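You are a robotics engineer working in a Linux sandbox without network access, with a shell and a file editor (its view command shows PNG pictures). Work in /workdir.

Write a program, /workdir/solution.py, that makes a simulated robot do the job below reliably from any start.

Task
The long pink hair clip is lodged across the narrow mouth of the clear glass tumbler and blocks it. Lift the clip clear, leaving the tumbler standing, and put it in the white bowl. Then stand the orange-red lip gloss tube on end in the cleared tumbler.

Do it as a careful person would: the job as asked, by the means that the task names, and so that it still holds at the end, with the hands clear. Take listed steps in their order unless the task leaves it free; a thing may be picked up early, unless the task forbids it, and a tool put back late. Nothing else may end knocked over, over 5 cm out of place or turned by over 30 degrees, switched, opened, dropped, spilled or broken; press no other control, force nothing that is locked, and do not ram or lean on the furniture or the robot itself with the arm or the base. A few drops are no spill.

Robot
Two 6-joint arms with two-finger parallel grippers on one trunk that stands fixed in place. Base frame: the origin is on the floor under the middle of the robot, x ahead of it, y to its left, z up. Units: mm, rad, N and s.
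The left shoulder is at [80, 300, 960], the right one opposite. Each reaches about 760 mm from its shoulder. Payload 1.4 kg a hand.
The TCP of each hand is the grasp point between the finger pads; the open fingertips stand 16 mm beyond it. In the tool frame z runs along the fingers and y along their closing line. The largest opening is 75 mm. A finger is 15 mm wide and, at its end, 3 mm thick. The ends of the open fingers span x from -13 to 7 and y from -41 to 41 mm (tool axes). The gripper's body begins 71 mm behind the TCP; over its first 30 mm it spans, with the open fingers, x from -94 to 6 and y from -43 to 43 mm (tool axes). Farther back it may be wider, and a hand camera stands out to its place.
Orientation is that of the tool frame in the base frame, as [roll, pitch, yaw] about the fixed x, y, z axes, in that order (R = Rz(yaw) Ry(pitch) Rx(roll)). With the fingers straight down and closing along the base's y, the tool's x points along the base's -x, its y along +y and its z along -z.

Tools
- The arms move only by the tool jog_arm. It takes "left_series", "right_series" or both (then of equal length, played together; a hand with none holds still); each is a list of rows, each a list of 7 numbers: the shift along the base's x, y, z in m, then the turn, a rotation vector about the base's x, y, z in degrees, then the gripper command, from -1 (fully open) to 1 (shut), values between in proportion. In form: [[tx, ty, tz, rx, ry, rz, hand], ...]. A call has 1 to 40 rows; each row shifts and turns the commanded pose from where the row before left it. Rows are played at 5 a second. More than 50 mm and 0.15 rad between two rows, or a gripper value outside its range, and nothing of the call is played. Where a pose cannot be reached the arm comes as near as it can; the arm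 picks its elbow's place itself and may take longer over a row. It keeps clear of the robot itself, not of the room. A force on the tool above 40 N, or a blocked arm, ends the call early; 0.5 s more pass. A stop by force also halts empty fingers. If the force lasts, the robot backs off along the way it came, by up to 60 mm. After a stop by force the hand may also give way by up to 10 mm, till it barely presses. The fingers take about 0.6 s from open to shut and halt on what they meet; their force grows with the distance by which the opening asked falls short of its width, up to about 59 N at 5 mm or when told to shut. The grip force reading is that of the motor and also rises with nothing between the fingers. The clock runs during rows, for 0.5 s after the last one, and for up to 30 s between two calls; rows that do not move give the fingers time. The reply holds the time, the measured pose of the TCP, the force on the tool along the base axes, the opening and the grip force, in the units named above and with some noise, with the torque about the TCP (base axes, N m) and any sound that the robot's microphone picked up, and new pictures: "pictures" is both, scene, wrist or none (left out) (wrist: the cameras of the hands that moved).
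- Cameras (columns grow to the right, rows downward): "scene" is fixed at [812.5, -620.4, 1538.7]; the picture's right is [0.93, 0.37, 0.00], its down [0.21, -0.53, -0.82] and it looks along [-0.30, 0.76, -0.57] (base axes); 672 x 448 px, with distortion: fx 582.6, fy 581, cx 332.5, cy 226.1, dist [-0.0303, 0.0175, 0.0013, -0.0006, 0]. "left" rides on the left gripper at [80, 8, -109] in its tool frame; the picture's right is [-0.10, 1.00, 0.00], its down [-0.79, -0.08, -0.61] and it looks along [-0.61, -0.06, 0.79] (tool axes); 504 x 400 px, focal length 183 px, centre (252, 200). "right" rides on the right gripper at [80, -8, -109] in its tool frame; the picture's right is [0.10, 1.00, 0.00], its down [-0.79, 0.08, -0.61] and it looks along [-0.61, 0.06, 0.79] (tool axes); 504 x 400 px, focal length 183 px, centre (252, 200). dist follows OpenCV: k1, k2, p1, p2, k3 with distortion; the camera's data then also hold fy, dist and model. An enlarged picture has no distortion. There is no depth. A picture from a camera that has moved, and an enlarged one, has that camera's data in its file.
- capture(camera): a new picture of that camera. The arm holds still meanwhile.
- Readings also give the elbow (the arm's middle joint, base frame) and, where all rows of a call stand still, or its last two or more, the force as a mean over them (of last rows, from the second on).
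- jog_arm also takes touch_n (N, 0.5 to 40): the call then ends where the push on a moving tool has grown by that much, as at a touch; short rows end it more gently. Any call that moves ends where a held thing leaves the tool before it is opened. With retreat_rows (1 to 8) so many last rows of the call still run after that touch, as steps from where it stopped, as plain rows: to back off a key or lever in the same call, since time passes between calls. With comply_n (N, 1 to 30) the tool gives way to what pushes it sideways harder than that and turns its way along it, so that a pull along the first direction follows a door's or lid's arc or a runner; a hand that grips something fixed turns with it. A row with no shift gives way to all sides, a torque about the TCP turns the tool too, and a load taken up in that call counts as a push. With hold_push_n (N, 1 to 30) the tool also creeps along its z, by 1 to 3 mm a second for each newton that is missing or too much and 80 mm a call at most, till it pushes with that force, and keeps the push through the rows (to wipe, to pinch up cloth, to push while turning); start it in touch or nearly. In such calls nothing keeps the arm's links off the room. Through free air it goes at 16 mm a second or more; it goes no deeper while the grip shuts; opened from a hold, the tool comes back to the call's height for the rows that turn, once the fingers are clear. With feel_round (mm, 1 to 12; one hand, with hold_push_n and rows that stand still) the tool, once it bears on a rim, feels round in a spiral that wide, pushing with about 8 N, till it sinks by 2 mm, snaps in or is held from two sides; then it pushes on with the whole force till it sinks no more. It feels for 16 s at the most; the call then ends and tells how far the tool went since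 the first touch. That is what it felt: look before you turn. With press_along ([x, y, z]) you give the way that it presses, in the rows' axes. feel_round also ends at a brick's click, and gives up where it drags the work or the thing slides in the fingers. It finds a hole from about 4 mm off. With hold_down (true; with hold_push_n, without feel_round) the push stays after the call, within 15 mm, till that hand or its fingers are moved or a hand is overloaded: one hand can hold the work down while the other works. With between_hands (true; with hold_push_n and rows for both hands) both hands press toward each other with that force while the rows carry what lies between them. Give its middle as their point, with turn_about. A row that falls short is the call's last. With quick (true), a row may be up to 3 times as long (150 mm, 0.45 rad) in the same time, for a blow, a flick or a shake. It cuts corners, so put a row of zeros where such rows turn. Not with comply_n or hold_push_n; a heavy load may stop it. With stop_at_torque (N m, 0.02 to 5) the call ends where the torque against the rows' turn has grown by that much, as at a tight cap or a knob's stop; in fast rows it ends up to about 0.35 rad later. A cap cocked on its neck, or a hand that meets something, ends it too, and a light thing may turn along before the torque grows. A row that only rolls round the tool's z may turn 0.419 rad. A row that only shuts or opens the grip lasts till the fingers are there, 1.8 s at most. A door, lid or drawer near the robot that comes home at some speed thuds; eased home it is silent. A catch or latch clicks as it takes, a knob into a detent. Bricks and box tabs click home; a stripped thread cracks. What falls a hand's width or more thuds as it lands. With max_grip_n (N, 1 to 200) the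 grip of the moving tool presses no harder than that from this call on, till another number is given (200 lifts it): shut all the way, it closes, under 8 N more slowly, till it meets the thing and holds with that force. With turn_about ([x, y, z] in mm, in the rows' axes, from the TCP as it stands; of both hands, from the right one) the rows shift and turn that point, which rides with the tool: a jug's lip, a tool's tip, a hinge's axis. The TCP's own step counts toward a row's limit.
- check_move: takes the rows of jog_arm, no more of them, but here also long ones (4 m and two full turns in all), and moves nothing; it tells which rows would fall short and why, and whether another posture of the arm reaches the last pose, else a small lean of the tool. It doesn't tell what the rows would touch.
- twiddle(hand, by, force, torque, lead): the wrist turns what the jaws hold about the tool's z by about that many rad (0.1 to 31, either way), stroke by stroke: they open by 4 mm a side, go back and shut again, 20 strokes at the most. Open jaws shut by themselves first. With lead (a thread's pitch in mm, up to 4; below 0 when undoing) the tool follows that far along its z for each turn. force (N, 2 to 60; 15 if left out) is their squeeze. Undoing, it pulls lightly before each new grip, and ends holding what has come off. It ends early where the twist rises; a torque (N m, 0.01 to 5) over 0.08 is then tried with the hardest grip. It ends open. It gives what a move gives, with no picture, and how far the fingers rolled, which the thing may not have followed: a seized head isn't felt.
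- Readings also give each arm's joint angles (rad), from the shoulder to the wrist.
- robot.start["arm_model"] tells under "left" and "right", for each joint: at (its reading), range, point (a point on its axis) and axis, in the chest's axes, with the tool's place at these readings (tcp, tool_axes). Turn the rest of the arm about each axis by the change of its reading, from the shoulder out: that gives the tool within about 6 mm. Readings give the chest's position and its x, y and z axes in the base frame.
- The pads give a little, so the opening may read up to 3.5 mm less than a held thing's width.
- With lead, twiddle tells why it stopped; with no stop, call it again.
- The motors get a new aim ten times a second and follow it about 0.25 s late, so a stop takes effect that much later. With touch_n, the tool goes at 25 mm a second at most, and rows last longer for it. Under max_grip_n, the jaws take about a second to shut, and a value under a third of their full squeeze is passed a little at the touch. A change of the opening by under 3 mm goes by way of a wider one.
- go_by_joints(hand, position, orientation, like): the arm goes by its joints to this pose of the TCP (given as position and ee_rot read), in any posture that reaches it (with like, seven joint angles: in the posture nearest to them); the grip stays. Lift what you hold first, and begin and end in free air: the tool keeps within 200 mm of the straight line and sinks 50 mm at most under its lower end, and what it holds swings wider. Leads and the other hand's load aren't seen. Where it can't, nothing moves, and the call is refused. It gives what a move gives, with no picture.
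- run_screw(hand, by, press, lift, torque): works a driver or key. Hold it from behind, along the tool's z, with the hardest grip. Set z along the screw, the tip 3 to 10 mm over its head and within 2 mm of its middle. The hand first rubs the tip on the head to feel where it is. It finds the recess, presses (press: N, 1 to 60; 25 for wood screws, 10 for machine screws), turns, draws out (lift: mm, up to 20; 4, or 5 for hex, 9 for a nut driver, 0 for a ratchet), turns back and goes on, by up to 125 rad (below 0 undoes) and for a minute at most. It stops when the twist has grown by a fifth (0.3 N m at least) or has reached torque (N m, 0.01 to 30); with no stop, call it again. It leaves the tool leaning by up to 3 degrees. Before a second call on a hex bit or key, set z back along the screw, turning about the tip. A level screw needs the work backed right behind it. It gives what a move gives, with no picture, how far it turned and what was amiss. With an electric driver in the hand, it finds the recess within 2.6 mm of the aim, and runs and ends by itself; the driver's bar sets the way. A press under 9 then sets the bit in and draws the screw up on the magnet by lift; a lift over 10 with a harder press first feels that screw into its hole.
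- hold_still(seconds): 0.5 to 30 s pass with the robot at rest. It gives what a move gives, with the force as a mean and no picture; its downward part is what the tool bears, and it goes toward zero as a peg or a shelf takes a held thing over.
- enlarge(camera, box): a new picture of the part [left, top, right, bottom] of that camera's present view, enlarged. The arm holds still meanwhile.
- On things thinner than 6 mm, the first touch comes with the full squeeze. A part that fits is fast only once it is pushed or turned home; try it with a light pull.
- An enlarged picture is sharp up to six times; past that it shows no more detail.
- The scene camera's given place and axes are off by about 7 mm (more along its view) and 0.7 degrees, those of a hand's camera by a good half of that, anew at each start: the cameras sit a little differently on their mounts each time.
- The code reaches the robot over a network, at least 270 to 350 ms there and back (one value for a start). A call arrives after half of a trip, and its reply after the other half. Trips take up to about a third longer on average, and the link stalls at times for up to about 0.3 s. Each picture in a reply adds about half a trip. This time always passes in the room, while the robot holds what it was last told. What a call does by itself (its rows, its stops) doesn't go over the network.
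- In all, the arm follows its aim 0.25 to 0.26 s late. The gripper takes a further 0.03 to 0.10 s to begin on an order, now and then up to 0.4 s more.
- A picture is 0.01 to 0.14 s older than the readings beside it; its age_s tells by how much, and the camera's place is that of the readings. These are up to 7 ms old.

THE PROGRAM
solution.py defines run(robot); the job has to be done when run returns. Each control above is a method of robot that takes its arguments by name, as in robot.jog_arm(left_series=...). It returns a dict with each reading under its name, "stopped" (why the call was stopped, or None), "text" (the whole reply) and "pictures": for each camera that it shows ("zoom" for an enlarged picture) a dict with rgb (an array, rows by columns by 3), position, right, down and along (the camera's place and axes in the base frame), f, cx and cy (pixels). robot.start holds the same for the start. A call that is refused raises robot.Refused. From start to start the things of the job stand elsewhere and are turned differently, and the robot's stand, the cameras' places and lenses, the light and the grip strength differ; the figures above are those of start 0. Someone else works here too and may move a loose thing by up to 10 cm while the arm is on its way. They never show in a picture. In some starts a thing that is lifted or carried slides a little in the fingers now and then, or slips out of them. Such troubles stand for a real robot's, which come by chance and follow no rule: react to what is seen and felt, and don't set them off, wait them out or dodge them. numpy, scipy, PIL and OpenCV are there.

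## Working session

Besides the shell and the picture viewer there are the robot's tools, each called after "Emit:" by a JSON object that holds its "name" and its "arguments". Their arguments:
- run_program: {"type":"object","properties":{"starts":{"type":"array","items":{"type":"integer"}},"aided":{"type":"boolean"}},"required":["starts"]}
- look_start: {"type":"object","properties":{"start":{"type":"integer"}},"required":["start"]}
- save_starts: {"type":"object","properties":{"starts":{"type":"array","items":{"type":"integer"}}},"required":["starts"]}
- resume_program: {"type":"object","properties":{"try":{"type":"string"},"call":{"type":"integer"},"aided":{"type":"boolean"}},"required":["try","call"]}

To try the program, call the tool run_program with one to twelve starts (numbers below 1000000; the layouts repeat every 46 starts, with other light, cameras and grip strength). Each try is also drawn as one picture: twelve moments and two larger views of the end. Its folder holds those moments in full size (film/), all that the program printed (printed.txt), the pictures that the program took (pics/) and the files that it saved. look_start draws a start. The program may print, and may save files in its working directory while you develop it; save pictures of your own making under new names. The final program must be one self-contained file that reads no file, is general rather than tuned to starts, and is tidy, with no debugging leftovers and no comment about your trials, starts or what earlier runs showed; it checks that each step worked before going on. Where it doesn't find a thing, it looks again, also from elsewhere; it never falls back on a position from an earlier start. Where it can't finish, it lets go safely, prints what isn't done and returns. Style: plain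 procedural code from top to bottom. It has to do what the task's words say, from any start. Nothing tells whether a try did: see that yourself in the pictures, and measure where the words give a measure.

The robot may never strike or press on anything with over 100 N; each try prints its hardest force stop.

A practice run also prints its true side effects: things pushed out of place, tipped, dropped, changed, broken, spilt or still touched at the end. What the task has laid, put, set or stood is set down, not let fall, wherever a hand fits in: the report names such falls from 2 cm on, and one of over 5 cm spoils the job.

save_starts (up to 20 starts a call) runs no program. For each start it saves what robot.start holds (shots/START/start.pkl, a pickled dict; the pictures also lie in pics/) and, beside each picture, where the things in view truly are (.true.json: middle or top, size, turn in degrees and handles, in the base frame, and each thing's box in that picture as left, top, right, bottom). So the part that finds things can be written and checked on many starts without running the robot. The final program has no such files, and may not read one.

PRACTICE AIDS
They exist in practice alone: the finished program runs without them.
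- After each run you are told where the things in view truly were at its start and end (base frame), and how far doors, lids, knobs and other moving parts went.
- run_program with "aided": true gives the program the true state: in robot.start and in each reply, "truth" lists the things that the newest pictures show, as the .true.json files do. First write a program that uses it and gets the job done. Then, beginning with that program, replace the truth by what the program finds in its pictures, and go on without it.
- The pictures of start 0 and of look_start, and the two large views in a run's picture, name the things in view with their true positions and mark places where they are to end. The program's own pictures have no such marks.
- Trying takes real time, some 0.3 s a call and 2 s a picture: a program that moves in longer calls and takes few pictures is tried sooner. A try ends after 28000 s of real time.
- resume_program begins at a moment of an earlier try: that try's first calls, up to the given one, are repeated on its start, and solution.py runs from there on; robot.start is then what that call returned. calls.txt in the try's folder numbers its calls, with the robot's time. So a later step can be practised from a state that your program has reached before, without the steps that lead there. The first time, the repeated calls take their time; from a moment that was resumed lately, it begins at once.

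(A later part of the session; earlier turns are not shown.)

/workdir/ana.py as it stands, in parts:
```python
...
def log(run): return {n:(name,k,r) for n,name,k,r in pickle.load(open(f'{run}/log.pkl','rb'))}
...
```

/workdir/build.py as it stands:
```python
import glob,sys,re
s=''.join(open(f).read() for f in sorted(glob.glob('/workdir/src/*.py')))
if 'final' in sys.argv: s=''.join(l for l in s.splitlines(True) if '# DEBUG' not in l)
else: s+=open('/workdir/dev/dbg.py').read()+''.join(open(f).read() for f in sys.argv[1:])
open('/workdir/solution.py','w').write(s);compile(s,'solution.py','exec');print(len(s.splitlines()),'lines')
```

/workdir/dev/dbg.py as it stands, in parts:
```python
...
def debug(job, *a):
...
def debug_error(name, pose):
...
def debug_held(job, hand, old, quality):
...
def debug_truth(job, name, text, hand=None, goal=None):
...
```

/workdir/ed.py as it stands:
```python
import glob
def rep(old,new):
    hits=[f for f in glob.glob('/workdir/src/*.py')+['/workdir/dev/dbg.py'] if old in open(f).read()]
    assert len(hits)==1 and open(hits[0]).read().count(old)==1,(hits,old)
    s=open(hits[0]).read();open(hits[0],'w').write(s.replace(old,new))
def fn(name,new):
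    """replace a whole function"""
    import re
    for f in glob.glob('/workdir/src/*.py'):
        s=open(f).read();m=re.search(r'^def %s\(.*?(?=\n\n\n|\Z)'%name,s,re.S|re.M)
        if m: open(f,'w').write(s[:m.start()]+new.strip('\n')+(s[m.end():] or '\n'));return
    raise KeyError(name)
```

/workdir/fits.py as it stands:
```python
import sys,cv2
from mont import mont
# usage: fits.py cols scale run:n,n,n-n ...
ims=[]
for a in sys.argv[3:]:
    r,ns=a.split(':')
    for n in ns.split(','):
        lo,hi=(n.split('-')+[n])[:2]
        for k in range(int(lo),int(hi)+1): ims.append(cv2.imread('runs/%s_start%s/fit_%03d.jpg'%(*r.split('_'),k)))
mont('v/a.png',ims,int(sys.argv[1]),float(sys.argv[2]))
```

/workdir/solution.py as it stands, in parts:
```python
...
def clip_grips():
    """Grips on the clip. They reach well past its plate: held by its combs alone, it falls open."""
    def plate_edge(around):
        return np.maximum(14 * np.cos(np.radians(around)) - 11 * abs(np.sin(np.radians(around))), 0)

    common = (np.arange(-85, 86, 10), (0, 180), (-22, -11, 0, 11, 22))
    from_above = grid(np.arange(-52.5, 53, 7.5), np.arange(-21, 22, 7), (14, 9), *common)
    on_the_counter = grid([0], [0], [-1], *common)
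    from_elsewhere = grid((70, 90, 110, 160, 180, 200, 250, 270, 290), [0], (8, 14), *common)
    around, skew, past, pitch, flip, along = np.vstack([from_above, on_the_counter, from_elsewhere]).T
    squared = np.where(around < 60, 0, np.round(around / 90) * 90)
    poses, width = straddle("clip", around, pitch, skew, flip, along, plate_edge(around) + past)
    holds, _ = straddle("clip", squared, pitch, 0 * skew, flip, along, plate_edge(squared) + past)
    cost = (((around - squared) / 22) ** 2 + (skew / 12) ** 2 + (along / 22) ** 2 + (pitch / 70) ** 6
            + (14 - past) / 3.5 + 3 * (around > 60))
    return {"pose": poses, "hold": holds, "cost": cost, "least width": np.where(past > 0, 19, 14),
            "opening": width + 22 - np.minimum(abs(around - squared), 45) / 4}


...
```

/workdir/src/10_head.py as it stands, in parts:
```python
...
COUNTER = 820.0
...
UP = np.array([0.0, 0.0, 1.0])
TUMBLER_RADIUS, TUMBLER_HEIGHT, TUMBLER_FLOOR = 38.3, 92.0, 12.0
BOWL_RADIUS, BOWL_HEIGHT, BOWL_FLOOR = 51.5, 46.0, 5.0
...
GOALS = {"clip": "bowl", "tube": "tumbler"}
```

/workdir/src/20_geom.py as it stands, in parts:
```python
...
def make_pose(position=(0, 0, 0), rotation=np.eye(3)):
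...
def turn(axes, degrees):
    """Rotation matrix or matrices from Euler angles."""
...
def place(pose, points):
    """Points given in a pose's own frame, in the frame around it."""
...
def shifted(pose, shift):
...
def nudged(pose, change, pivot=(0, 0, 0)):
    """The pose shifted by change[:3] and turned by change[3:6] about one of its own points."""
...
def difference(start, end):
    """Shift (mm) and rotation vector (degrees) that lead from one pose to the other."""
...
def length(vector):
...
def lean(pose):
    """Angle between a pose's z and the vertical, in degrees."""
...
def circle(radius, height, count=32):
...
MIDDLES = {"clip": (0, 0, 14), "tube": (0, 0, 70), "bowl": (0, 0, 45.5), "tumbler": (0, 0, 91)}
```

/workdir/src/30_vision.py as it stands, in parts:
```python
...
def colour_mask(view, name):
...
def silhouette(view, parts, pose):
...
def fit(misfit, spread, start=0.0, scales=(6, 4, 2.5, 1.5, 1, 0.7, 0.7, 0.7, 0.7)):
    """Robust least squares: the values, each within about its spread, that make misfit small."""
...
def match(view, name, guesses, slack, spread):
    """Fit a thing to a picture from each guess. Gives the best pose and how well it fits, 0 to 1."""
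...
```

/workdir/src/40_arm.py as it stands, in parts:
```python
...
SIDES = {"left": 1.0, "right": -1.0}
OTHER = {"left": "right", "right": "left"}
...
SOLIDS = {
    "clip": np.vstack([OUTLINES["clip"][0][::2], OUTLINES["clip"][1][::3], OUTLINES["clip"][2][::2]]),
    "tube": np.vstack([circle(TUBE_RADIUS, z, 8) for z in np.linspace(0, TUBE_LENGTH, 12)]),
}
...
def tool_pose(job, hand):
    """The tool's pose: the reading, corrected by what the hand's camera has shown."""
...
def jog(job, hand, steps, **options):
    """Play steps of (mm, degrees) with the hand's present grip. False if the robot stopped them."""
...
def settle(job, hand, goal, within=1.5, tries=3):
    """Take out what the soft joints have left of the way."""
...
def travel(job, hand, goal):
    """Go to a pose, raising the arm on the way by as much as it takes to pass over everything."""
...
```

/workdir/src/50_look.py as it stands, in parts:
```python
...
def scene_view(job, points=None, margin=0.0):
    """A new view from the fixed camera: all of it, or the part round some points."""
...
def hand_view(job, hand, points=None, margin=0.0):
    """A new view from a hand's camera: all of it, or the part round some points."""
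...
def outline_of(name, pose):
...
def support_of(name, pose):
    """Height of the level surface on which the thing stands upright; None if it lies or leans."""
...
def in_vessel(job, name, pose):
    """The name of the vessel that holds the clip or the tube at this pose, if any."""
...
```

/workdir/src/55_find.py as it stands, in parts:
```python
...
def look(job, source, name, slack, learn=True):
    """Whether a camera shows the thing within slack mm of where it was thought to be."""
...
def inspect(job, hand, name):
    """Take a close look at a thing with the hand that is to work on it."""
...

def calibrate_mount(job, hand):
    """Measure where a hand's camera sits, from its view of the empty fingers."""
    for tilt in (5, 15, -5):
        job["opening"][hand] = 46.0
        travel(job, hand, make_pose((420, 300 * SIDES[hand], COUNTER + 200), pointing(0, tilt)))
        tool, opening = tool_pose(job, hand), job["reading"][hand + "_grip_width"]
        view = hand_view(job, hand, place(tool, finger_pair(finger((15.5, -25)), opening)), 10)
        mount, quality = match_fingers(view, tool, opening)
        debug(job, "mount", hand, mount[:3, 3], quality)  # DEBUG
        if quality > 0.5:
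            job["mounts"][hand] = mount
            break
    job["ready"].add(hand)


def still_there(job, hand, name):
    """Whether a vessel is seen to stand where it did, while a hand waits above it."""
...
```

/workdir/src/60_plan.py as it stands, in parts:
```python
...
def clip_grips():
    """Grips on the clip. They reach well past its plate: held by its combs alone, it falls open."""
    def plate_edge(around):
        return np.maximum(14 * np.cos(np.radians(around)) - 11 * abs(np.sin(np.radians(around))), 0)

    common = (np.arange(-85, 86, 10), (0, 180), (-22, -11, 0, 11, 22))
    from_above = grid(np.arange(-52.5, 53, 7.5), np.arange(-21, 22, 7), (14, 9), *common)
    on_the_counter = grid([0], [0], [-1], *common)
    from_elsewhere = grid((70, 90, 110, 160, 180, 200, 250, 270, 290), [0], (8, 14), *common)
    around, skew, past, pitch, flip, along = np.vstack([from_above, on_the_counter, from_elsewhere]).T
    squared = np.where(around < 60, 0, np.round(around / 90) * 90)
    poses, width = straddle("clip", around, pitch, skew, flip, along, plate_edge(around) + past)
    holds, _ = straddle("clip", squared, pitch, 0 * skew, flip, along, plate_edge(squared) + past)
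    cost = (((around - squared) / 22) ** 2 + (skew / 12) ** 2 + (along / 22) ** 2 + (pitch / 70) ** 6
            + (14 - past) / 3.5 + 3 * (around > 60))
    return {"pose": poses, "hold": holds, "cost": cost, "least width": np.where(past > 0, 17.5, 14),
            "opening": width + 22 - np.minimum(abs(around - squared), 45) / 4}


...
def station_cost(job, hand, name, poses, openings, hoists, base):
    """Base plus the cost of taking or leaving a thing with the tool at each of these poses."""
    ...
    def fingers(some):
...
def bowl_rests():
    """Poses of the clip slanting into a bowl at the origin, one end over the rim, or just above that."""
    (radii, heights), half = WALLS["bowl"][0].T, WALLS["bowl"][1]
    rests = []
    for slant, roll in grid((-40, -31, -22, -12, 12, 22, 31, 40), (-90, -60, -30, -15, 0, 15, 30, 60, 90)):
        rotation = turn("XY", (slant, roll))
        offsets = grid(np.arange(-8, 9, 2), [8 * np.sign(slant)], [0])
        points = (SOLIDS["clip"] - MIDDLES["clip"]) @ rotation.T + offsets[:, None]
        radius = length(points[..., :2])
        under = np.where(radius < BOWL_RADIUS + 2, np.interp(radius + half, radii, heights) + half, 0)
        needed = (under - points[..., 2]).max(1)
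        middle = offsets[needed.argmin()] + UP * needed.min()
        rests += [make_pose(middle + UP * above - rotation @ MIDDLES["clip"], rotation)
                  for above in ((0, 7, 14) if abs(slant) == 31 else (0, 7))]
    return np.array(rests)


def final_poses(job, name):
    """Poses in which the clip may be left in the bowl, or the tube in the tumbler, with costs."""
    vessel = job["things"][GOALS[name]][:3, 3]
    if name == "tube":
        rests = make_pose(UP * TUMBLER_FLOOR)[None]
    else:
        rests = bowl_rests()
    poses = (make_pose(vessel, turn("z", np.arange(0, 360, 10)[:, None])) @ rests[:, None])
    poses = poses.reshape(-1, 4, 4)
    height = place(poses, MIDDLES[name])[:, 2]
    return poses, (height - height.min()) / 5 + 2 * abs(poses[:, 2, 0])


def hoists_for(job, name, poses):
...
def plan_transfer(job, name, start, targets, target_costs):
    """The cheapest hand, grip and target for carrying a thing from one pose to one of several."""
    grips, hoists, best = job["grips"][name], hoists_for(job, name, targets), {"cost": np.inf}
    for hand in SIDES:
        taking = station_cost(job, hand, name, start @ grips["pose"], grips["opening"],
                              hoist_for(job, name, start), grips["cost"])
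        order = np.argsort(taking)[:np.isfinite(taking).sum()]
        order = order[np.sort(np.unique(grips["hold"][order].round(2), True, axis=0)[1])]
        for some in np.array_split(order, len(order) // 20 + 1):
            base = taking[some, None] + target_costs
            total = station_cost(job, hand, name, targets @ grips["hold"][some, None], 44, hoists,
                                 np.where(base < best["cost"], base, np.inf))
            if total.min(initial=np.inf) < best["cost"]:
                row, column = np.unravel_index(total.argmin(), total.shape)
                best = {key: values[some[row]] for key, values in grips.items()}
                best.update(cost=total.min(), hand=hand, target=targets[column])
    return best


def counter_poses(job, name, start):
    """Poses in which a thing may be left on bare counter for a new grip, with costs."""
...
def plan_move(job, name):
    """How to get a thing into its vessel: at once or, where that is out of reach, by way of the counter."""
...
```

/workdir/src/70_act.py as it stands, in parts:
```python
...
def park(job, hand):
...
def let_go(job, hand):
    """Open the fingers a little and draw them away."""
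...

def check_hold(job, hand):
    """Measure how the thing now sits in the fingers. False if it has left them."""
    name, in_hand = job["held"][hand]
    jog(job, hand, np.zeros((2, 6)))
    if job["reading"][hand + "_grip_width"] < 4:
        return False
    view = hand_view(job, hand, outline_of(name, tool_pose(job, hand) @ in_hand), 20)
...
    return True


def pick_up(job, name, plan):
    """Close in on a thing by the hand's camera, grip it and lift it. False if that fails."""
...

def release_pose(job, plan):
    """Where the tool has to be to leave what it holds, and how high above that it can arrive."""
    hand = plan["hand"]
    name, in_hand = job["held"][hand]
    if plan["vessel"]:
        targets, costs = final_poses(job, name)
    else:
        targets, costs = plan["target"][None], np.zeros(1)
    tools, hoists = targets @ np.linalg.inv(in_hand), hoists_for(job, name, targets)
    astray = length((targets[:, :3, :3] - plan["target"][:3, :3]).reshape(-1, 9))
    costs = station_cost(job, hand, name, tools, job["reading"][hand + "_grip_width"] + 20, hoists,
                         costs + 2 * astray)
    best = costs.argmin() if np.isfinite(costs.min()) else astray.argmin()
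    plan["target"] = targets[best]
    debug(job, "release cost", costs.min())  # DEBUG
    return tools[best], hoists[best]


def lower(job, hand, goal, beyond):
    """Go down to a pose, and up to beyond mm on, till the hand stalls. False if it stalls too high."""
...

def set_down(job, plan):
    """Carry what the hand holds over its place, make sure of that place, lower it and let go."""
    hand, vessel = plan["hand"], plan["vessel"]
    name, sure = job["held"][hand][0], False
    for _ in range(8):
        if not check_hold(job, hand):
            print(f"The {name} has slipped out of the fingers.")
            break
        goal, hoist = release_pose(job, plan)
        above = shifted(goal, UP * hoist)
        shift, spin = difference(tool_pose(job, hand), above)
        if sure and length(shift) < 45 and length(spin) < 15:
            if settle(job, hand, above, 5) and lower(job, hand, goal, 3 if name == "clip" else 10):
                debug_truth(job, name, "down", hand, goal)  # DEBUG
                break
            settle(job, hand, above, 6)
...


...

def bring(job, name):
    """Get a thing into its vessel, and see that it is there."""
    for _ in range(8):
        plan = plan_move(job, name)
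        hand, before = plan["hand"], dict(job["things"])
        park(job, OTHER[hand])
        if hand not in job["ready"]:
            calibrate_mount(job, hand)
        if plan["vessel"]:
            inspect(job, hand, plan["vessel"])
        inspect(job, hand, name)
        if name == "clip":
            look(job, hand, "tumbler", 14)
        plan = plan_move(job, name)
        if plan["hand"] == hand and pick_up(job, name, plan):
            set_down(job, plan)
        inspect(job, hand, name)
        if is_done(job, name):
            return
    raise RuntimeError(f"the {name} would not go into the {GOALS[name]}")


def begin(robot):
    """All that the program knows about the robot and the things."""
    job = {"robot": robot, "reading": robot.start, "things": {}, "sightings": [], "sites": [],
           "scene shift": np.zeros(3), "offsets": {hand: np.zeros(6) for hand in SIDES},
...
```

View /workdir/v/a.png

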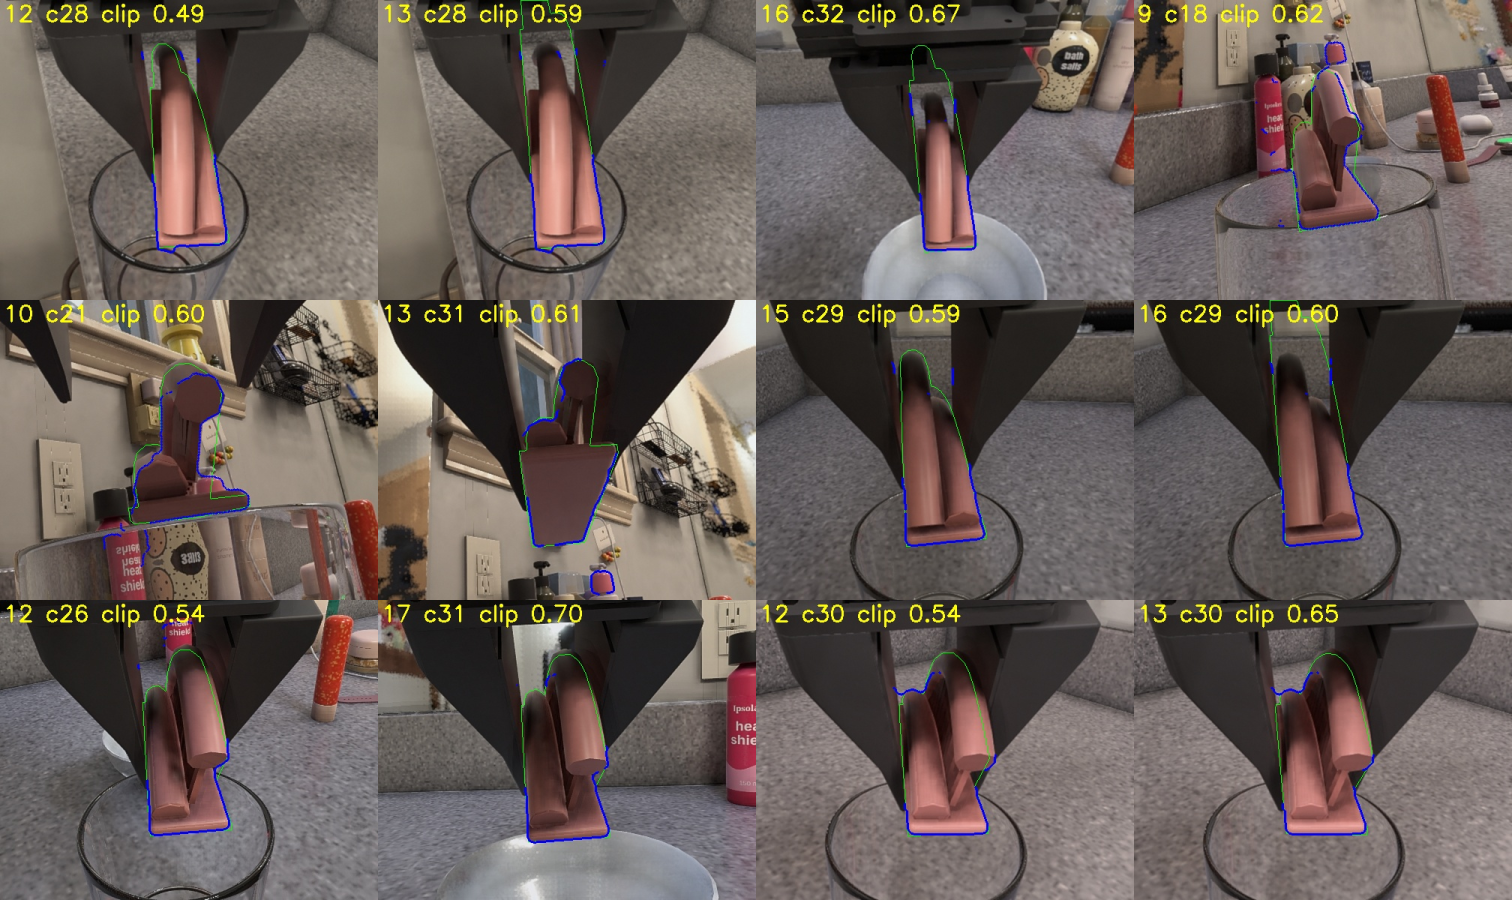

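```bash
cd /workdir && cat > /tmp/e.py <<'EOF'
from ed import *
fn('check_hold','''
def check_hold(job, hand):
    """Measure how the thing now sits in the fingers. False if it has left them."""
    name, in_hand = job["held"][hand]
    jog(job, hand, np.zeros((2, 6)))
    if job["reading"][hand + "_grip_width"] < 4:
        return False
    view = hand_view(job, hand, outline_of(name, tool_pose(job, hand) @ in_hand), 20)
    view, best = dict(view, pose=job["mounts"][hand]), 0.25
    unmoved = ([0], 12, (2, 1, 2, 2, 4, 2))
    slid = ([0], 45, (10, 2, 10, 3, 5, 3))
    swung = ([0, -20, 20, -45, 45], 55, (10, 2, 10, 4, 15, 4))
    for angles, slack, spread in (unmoved, slid, swung):
        guesses = [make_pose(rotation=turn("y", angle)) @ in_hand for angle in angles]
        pose, quality = match(view, name, guesses, slack, spread)
        if quality > best + 0.15:
            job["held"][hand], best = (name, pose), quality
    debug_held(job, hand, in_hand, best)  # DEBUG
    return True
''')
rep('np.where(past > 0, 19, 14)','np.where(past > 0, 17.5, 14)')
EOF
PYTHONPATH=/workdir python3 /tmp/e.py
for s in 1 2 3 4 5 6 7 8; do grep -E "before closing|] down" runs/009_start$s/debug.txt | sed -E 's/ at \[[^]]*\]//' | cut -c1-170; done
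cat > steps.py <<'EOF'
import sys,numpy as np
from ana import log
np.set_printoptions(suppress=True,linewidth=200,precision=1)
L=log('runs/%s_start%s'%tuple(sys.argv[1].split('_')));a,b=int(sys.argv[2]),int(sys.argv[3]);last=None
for n in range(a,b+1):
    name,k,r=L[n]
    if name!='jog_arm': print(n,name,k.get('camera'));continue
    h='left' if 'left_series' in k else 'right';rows=np.array(k[h+'_series']);p=np.array(r[h+'_position'])
    print(n,h,len(rows),'cmd',rows[:,:3].sum(0)*1000,rows[:,3:6].sum(0),'moved',None if last is None else p-last,'pos',p,'F',np.array(r[h+'_wrist_force']),'w',r[h+'_grip_width'],r['stopped'] or '',r.get('sound',''));last=p
EOF
python3 steps.py 009_4 58 70
```

```text
[26 36s] before closing 14 lean 0.0 err [-5.   1.1 -0.1] true tilt 0 foot 912.0 dyaw -2 off goal [0.5 0.2 0.7] [ 0.3 -0.4 -0.1]
[42 61s] down 20 lean 11.8 err [-2.9 -1.8 -1.3] true tilt 11 foot 851.0 dyaw -0 off goal [ 0.4  0.  -4.1] [ 0.  -0.2 -0. ]
[61 89s] before closing 27 lean 0.0 err [-1.5 -1.6  1. ] true tilt 0 foot 820.0 off goal [ -1.    1.8 -11.2] [ 0.5  0.9 -0.3]
[79 117s] down 33 lean 0.8 err [-4.9 -3.2 -3.1] true tilt 2 foot 833.0 off goal [ 1.5 -0.3  1.9] [ 0.1 -0.8  0. ]
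[25 34s] before closing 14 lean 0.0 err [-1.9  5.6 -0.7] true tilt 0 foot 912.0 dyaw 1 off goal [-1.5 -0.1 -0.7] [0.2 0.3 0.1]
[42 58s] down 20 lean 22.4 err [0.4 5.7 2. ] true tilt 17 foot 838.0 dyaw -1 off goal [ 2.2 -0.2  3.9] [-0.1 -0.5  0.1]
[61 87s] before closing 27 lean 0.0 err [1.8 2.9 1.5] true tilt 0 foot 820.0 off goal [ 0.3 -0.2  0.2] [0.1 0.  0. ]
[82 117s] down 33 lean 1.0 err [-2.   4.2 -2.4] true tilt 6 foot 831.0 off goal [ 0.8 -0.7 -1. ] [ 0.2 -1.  -0.2]
[22 29s] before closing 11 lean 0.0 err [-13.9  -3.1  -1.3] true tilt 0 foot 912.0 dyaw -1 off goal [ 0.1  0.1 -0.9] [-0.1  0.3  0.2]
[44 59s] down 18 lean 21.6 err [-9.4 -1.6  0.1] true tilt 22 foot 835.0 dyaw 1 off goal [-2.3  1.4  1.8] [0.2 0.5 0.1]
[64 88s] before closing 25 lean 0.0 err [-11.6  -4.4   2. ] true tilt 0 foot 820.0 off goal [-0.5 -0.6 -1.4] [ 0.2  0.1 -0.1]
[85 119s] down 31 lean 0.7 err [-14.   -4.3  -2. ] true tilt 4 foot 832.0 off goal [ 0.5 -0.9 -0.8] [-0.  -0.7 -0.1]
[26 38s] before closing 11 lean 0.0 err [ 1.3 -9.5  0.4] true tilt 0 foot 912.0 dyaw 1 off goal [ 1.2 -0.6 -0.2] [-0.   0.1 -0.2]
[44 65s] down 17 lean 11.5 err [ -1.4 -10.6   0.8] true tilt 11 foot 848.0 dyaw 1 off goal [ 1.3 -0.1 -0.6] [-0.  -0.5 -0.1]
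[66 99s] before closing 26 lean 0.0 err [-2.8 -8.5  2. ] true tilt 0 foot 820.0 off goal [-1.5 -0.6 -7.8] [0.4 0.6 0.3]
[86 131s] down 32 lean 0.9 err [-0.4 -8.1 -3.3] true tilt 5 foot 832.0 off goal [ 1.5  0.5 -2. ] [ 0.2 -0.8 -0. ]
[25 34s] before closing 14 lean 0.0 err [-2.2  0.9  0.1] true tilt 0 foot 912.0 dyaw 2 off goal [-0.5 -0.1 -0.8] [ 0.1  0.3 -0.1]
[43 59s] down 20 lean 22.7 err [-0.4 -0.3  3.4] true tilt 22 foot 834.0 dyaw 5 off goal [ 1.8 -1.3  2. ] [-0.4 -0.7 -0.1]
[63 92s] before closing 27 lean 0.0 err [-0.2 -2.5 -0.4] true tilt 0 foot 820.0 off goal [ 0.1 -0.6 -1.2] [-0.1 -0.1  0.2]
[85 122s] down 33 lean 1.2 err [-6.2  4.5  3.1] true tilt 2 foot 832.0 off goal [2.8 2.4 3.7] [ 0.9 -0.8  0.1]
[23 35s] before closing 11 lean 0.0 err [-3.8  3.9 -1.5] true tilt 0 foot 912.0 dyaw 0 off goal [ 0.  -0.3 -0.5] [0.1 0.1 0.1]
[45 68s] down 17 lean 35.0 err [-10.6   4.4  11.1] true tilt 9 foot 847.0 dyaw 2 off goal [ 3.  -0.9  3.5] [-0.2 -0.8  0. ]
[64 98s] before closing 24 lean 0.0 err [ 1.  -5.1  1.3] true tilt 0 foot 820.0 off goal [-1.  -0.7 -6.4] [ 0.3  0.4 -0.1]
[85 132s] down 30 lean 0.9 err [ 0.8 -3.1 -2.9] true tilt 4 foot 832.0 off goal [ 1.4  0.1 -0.1] [-0.  -0.9 -0.4]
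[23 32s] before closing 11 lean 0.0 err [-10.7  -5.3  -1.8] true tilt 0 foot 912.0 dyaw -1 off goal [0.3 0.2 1.3] [-0.1 -0.2  0.1]
[42 58s] down 17 lean 13.1 err [-11.4  -8.6  -1.7] true tilt 11 foot 845.0 dyaw 1 off goal [ 2.9 -2.4 -4.7] [-0.4 -1.  -0. ]
[59 84s] before closing 24 lean 0.0 err [-11.   -5.7   2.1] true tilt 0 foot 820.0 off goal [0.9 0.1 0.5] [ 0.  -0.2 -0. ]
[79 116s] down 30 lean 0.7 err [-17.   -4.5  -0. ] true tilt 5 foot 831.0 off goal [1.2 0.7 2.1] [ 0.2 -0.7 -0.1]
[25 35s] before closing 11 lean 0.0 err [-6.8  2.2 -0.7] true tilt 0 foot 912.0 dyaw 0 off goal [-0.7  0.9 -3.1] [-0.2  0.4  0.1]
[42 61s] down 17 lean 34.7 err [-4.6 -3.5  3.7] true tilt 35 foot 841.0 dyaw 1 off goal [ 0.8 -0.7  4.3] [-0.  -0.6  0. ]
[59 88s] before closing 24 lean 0.0 err [-4.3 -2.5  3.5] true tilt 0 foot 820.0 off goal [0.5 0.3 0.7] [-0.1  0.   0.1]
[81 122s] down 30 lean 0.9 err [-6.  -0.9 -1.4] true tilt 5 foot 831.0 off goal [ 1.5  0.4 -1. ] [ 0.1 -0.9 -0.2]
58 left 12 cmd [ 72.3 -44.6 -20.3] [-12.8 -21.4  -2.3] moved None pos [660.9 -61.8 997.5] F [0.2 0.1 1.6] w 52.6  
59 enlarge left
60 left 6 cmd [ 25.7 -11.4 -58.7] [-0.1  0.8  1.2] moved [ 23.9 -11.7 -62.4] pos [684.8 -73.5 935.1] F [-14.1   7.8  -0.5] w 52.6  
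61 enlarge left
62 left 3 cmd [  7.9  -2.3 -12.3] [-0.5 -0.2  0.9] moved [  8.2  -3.8 -12.8] pos [693.  -77.3 922.3] F [-15.3   8.9   1.1] w 52.6  
63 left 1 cmd [-0.5  1.6  0.5] [0.2 0.1 0.1] moved [0.5 0.1 0.5] pos [693.5 -77.2 922.8] F [-0.1 -0.9  1.5] w 52.6  
64 left 1 cmd [-1.   1.5  0. ] [0.3 0.3 0.1] moved [ 0.3  2.9 -3. ] pos [693.8 -74.3 919.8] F [ 3.  -1.5  0.2] w 52.6  
65 left 1 cmd [-1.3 -1.4  3. ] [-0.3 -0.3 -0.4] moved [-2.8 -2.  -4.8] pos [691.  -76.3 915. ] F [-1.4  1.3  0.8] w 52.6  
66 enlarge scene
67 left 1 cmd [0. 0. 0.] [0. 0. 0.] moved [ 0.8  2.2 -1.9] pos [691.8 -74.1 913.1] F [ 0.2 -0.2  0.8] w 25.7  
68 left 6 cmd [ 0.  0. 35.] [0. 0. 0.] moved [-1.7  0.4 18.2] pos [690.1 -73.7 931.3] F [-9.7  4.4 -2.4] w 26.0  
69 left 3 cmd [ 1.8 -0.4 16.8] [-0.8 -1.4  0. ] moved [ 2.  -0.3 17.2] pos [692.1 -74.  948.5] F [ 2.5 -0.9 -2.3] w 25.9  
70 left 2 cmd [0. 0. 0.] [0. 0. 0.] moved [0.  0.  0.4] pos [692.1 -74.  948.9] F [ 4.3 -3.3 -2.2] w 25.9  
```

```bash
cd /workdir && for s in 1 2 3 4 5 6 7 8; do grep -A2 -m1 "released" runs/009_start$s/debug.txt | sed -n 2p | cut -c1-170; done; python3 fits.py 4 0.75 009_1:22 009_2:22 009_3:20 009_4:19 009_5:22 009_6:19 009_7:19 009_8:19 009_1:2 009_2:4 009_5:4 009_4:21
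```

```text
[48 70s] fit 22 left clip 0.67 at [731.  51. 858.] lean 20.3 err [ 6.1 -8.6  1.6] true tilt 31 foot 824.0 dyaw -0
[48 66s] fit 22 left clip 0.91 at [540. 103. 859.] lean 27.2 err [-1.2  4.   2.7] true tilt 31 foot 824.0 dyaw -2
[50 68s] fit 20 left clip 0.76 at [687. 156. 859.] lean 27.5 err [-10.6   0.1   3.3] true tilt 30 foot 824.0 dyaw 0
[50 74s] fit 19 left clip 0.58 at [753.  89. 865.] lean 16.6 err [  5.6 -10.5   9.2] true tilt 30 foot 824.0 dyaw 3
[49 68s] fit 22 left clip 0.82 at [616.   0. 849.] lean 28.2 err [ 7.6 -5.8 -7. ] true tilt 30 foot 824.0 dyaw 1
[51 77s] fit 19 left clip 0.78 at [570. 153. 857.] lean 34.9 err [-2.5  3.6  1.3] true tilt 32 foot 824.0 dyaw -4
[48 67s] fit 19 left clip 0.85 at [624. 124. 858.] lean 21.5 err [-5.9 -9.6  1.8] true tilt 30 foot 824.0 dyaw 0
[48 70s] fit 19 left clip 0.73 at [729.  54. 862.] lean 33.9 err [  9.4 -10.5   5.7] true tilt 30 foot 824.0 dyaw 4
```

View /workdir/v/a.png

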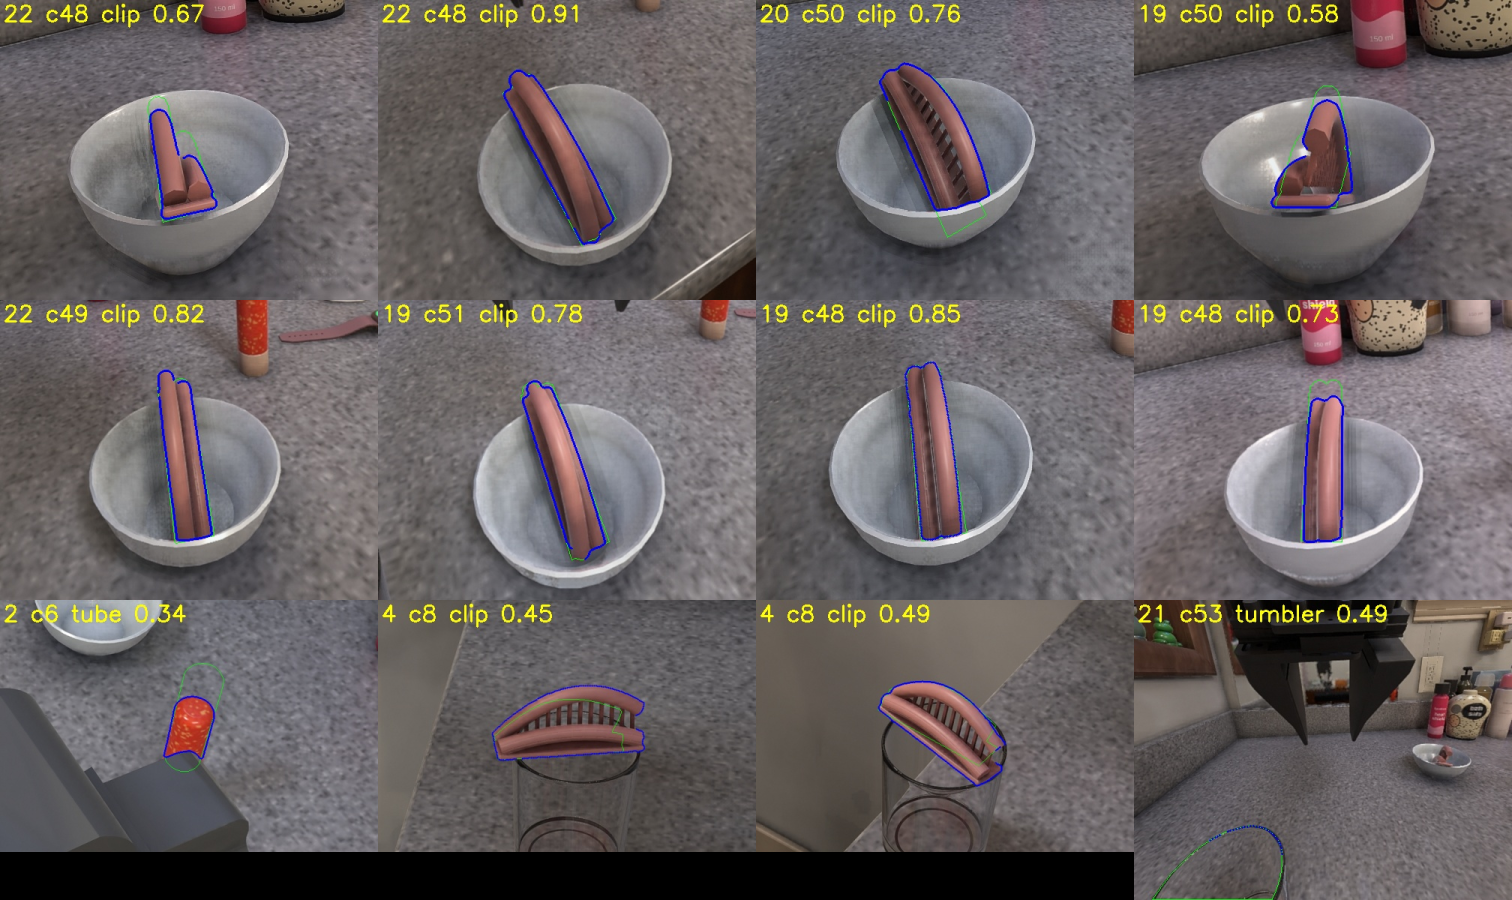

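```bash
cd /workdir && cat > /tmp/e.py <<'EOF'
from ed import *
fn('check_hold','''
def check_hold(job, hand):
    """Measure how the thing now sits in the fingers. False if it has left them."""
    name, before = job["held"][hand]
    jog(job, hand, np.zeros((2, 6)))
    if job["reading"][hand + "_grip_width"] < 4:
        return False
    view = hand_view(job, hand, outline_of(name, tool_pose(job, hand) @ before), 20)
    view, in_hand, best = dict(view, pose=job["mounts"][hand]), before, 0.25
    unmoved = ([0], 12, (2, 1, 2, 2, 4, 2))
    slid = ([0], 45, (10, 2, 10, 3, 5, 3))
    swung = ([0, -20, 20, -45, 45], 55, (10, 2, 10, 4, 15, 4))
    for angles, slack, spread in (unmoved, slid, swung):
        guesses = [make_pose(rotation=turn("y", angle)) @ before for angle in angles]
        pose, quality = match(view, name, guesses, slack, spread)
        if quality > best + 0.15:
            in_hand, best = pose, quality
    # Smaller turns than this are within the error of the fit.
    if name == "tube" and lean(np.linalg.inv(before) @ in_hand) < 7:
        in_hand = shifted(before, place(in_hand, MIDDLES[name]) - place(before, MIDDLES[name]))
    job["held"][hand] = (name, in_hand)
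    debug_held(job, hand, before, best)  # DEBUG
    return True


def check_lean(job, hand):
    """Correct the held tube's lean by the fixed camera, which sees it from another side."""
    name, in_hand = job["held"][hand]
    tool = tool_pose(job, hand)
    pose = tool @ in_hand
    view = scene_view(job, outline_of(name, pose), 30)
    if view is not None:
        seen, quality = match(view, name, [pose], 25, (10, 10, 10, 5, 5, 1))
        if quality > 0.7:
            ray = (pose[:3, 3] - view["pose"][:3, 3]) @ pose[:3, :3] * (1, 1, 0)
            axis = pose[:3, :3] @ ray / length(ray)
            turned = nudged(tool, np.r_[0, 0, 0, axis * (difference(pose, seen)[1] @ axis)])
            job["held"][hand] = (name, np.linalg.inv(tool) @ turned @ in_hand)
        debug_held(job, hand, in_hand, quality)  # DEBUG
''')
fn('release_pose','''
def release_pose(job, plan):
    """Where the tool has to be to leave what it holds, and how high above that it can arrive."""
    hand = plan["hand"]
    name, in_hand = job["held"][hand]
    targets, costs = final_poses(job, name) if plan["vessel"] else plan["places"]
    tools, hoists = targets @ np.linalg.inv(in_hand), hoists_for(job, name, targets)
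    astray = length((targets[:, :3, :3] - plan["target"][:3, :3]).reshape(-1, 9))
    costs = station_cost(job, hand, name, tools, job["reading"][hand + "_grip_width"] + 20, hoists,
                         costs + 2 * astray)
    debug(job, "release cost", costs.min())  # DEBUG
    if not np.isfinite(costs.min()):
        return None, None
    plan["target"] = targets[costs.argmin()]
    return tools[costs.argmin()], hoists[costs.argmin()]
''')
fn('set_down','''
def carry(job, plan):
    """Carry what the hand holds over its place, make sure of that place and lower it there.

    False if the thing is still in the air and in the fingers.
    """
    hand, vessel = plan["hand"], plan["vessel"]
    name, sure = job["held"][hand][0], False
    for _ in range(7):
        if not check_hold(job, hand):
            print(f"The {name} has slipped out of the fingers.")
            return True
        if sure and name == "tube":
            check_lean(job, hand)
        goal, hoist = release_pose(job, plan)
        if goal is None:
            break
        above = shifted(goal, UP * hoist)
        shift, spin = difference(tool_pose(job, hand), above)
        if sure and length(shift) < 45 and length(spin) < 15:
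            if settle(job, hand, above, 5) and lower(job, hand, goal, 3 if name == "clip" else 10):
                debug_truth(job, name, "down", hand, goal)  # DEBUG
                return True
            settle(job, hand, above, 6)
            sure = False
        elif travel(job, hand, shifted(above, UP * 15)):
            sure = vessel is None or still_there(job, hand, vessel)
            if not sure:
                print(f"The {vessel} is not seen where it stood; looking for it.")
                park(job, OTHER[hand])
                inspect(job, hand, vessel)
    return False


def put_aside(job, hand):
    """Leave what the hand holds on bare counter."""
    name, in_hand = job["held"][hand]
    print(f"Setting the {name} down on the counter.")
    pose = tool_pose(job, hand) @ in_hand
    plan = {"hand": hand, "vessel": None, "target": pose, "places": counter_poses(job, name, pose)}
    if not carry(job, plan):
        tool = tool_pose(job, hand)
        lowest = place(tool @ job["held"][hand][1], SOLIDS[name])[:, 2].min()
        lower(job, hand, shifted(tool, UP * (COUNTER - lowest)), 10)
    let_go(job, hand)
''')
fn('is_done','''
def is_done(job, hand, name):
    """Look whether the clip shows in the middle of the bowl, or the tube upright in the tumbler."""
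    if name == "tube":
        inspect(job, hand, "tube")
        inspect(job, hand, "tumbler")
        return in_vessel(job, name, job["things"][name]) == "tumbler" and lean(job["things"][name]) < 10
    inspect(job, hand, "bowl")
    view = hand_view(job, hand, outline_of("bowl", job["things"]["bowl"]), 10)
    middle = silhouette(view, [circle(BOWL_RADIUS - 20, BOWL_HEIGHT)], job["things"]["bowl"])
    debug(job, "pink share", colour_mask(view, name)[middle > 0].mean(), debug_error(name, job["things"][name]))  # DEBUG
    return colour_mask(view, name)[middle > 0].mean() > 0.1
''')
fn('bring','''
def bring(job, name):
    """Get a thing into its vessel, and see that it is there."""
    for _ in range(8):
        plan = plan_move(job, name)
        hand = plan["hand"]
        park(job, OTHER[hand])
        if hand not in job["ready"]:
            calibrate_mount(job, hand)
        if plan["vessel"]:
            inspect(job, hand, plan["vessel"])
        inspect(job, hand, name)
        if name == "clip":
            look_under_clip(job, hand)
        plan = plan_move(job, name)
        if plan["hand"] == hand and pick_up(job, name, plan):
            if carry(job, plan):
                let_go(job, hand)
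            else:
                put_aside(job, hand)
            if plan["vessel"] and is_done(job, hand, name):
                return
        inspect(job, hand, name)
    raise RuntimeError(f"the {name} would not go into the {GOALS[name]}")
''')
rep('''def calibrate_mount(job, hand):''','''def look_under_clip(job, hand):
    """While the clip lies at the height of the tumbler's rim, see just where that is under it."""
    clip, tumbler = job["things"]["clip"], job["things"]["tumbler"]
    if support_of("clip", clip) == COUNTER + TUMBLER_HEIGHT:
        offset = (clip[:3, 3] - tumbler[:3, 3]) * (1, 1, 0)
        if length(offset) > 15:
            job["things"]["tumbler"] = shifted(tumbler, offset)
        look(job, hand, "tumbler", 18)


def calibrate_mount(job, hand):''')
rep('''    for hand in SIDES:
        park(job, hand)
    for name in left_to_do:''','''    for hand in SIDES:
        if job["held"][hand]:
            put_aside(job, hand)
        park(job, hand)
    for name in left_to_do:''')
rep('''for above in ((0, 7, 14) if abs(slant) == 31 else (0, 7))]''','''for above in (0, 7, 14)]''')
rep('''    height = place(poses, MIDDLES[name])[:, 2]
    return poses, (height - height.min()) / 5 + 2 * abs(poses[:, 2, 0])''','''    height = place(poses, MIDDLES[name])[:, 2]
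    fall = height - height.min()
    return poses, fall / 5 + np.maximum(fall - 17, 0) + 2 * abs(poses[:, 2, 0])''')
EOF
PYTHONPATH=/workdir python3 /tmp/e.py; python3 build.py; python3 t6.py clip 1 13 15 19 38; cat > brief.sh <<'EOF'
# usage: brief.sh run start...
r=$1; shift
for s in "$@"; do echo == $s; grep -E "PLAN|closed|held|] down|pink|before closing" runs/${r}_start$s/debug.txt | sed -E 's/ at \[[^]]*\]//; s/ +/ /g; s/\[ /[/g' | cut -c1-140; done
EOF
```

```text
1573 lines
[41220, 10800] 1.0182738304138184
1 left 10.6 w44 [-0. 11. 12.] skew -0 tilt  75 side   0 bend  84 | tilt  63 side   0 bend  38 [ 0. 12.] h51 1s
13 left 15.9 w50 [-2. -0. 19.] skew 0 tilt  55 side -45 bend  37 | tilt  64 side  28 bend  25 [-28.  22.] h54 1s
15 left 11.5 w44 [-0. 11. 12.] skew -0 tilt  75 side   0 bend  65 | tilt  63 side   0 bend  25 [ 0. 12.] h51 2s
19 left 8.1 w44 [-0. 11. 18.] skew -0 tilt  35 side   0 bend  64 | tilt  59 side -14 bend  32 [-14. -22.] h53 1s
38 left 10.6 w41 [ 2. -0. 10.] skew -0 tilt  38 side -15 bend  68 | tilt  64 side -28 bend  24 [-28. -22.] h54 3s
```

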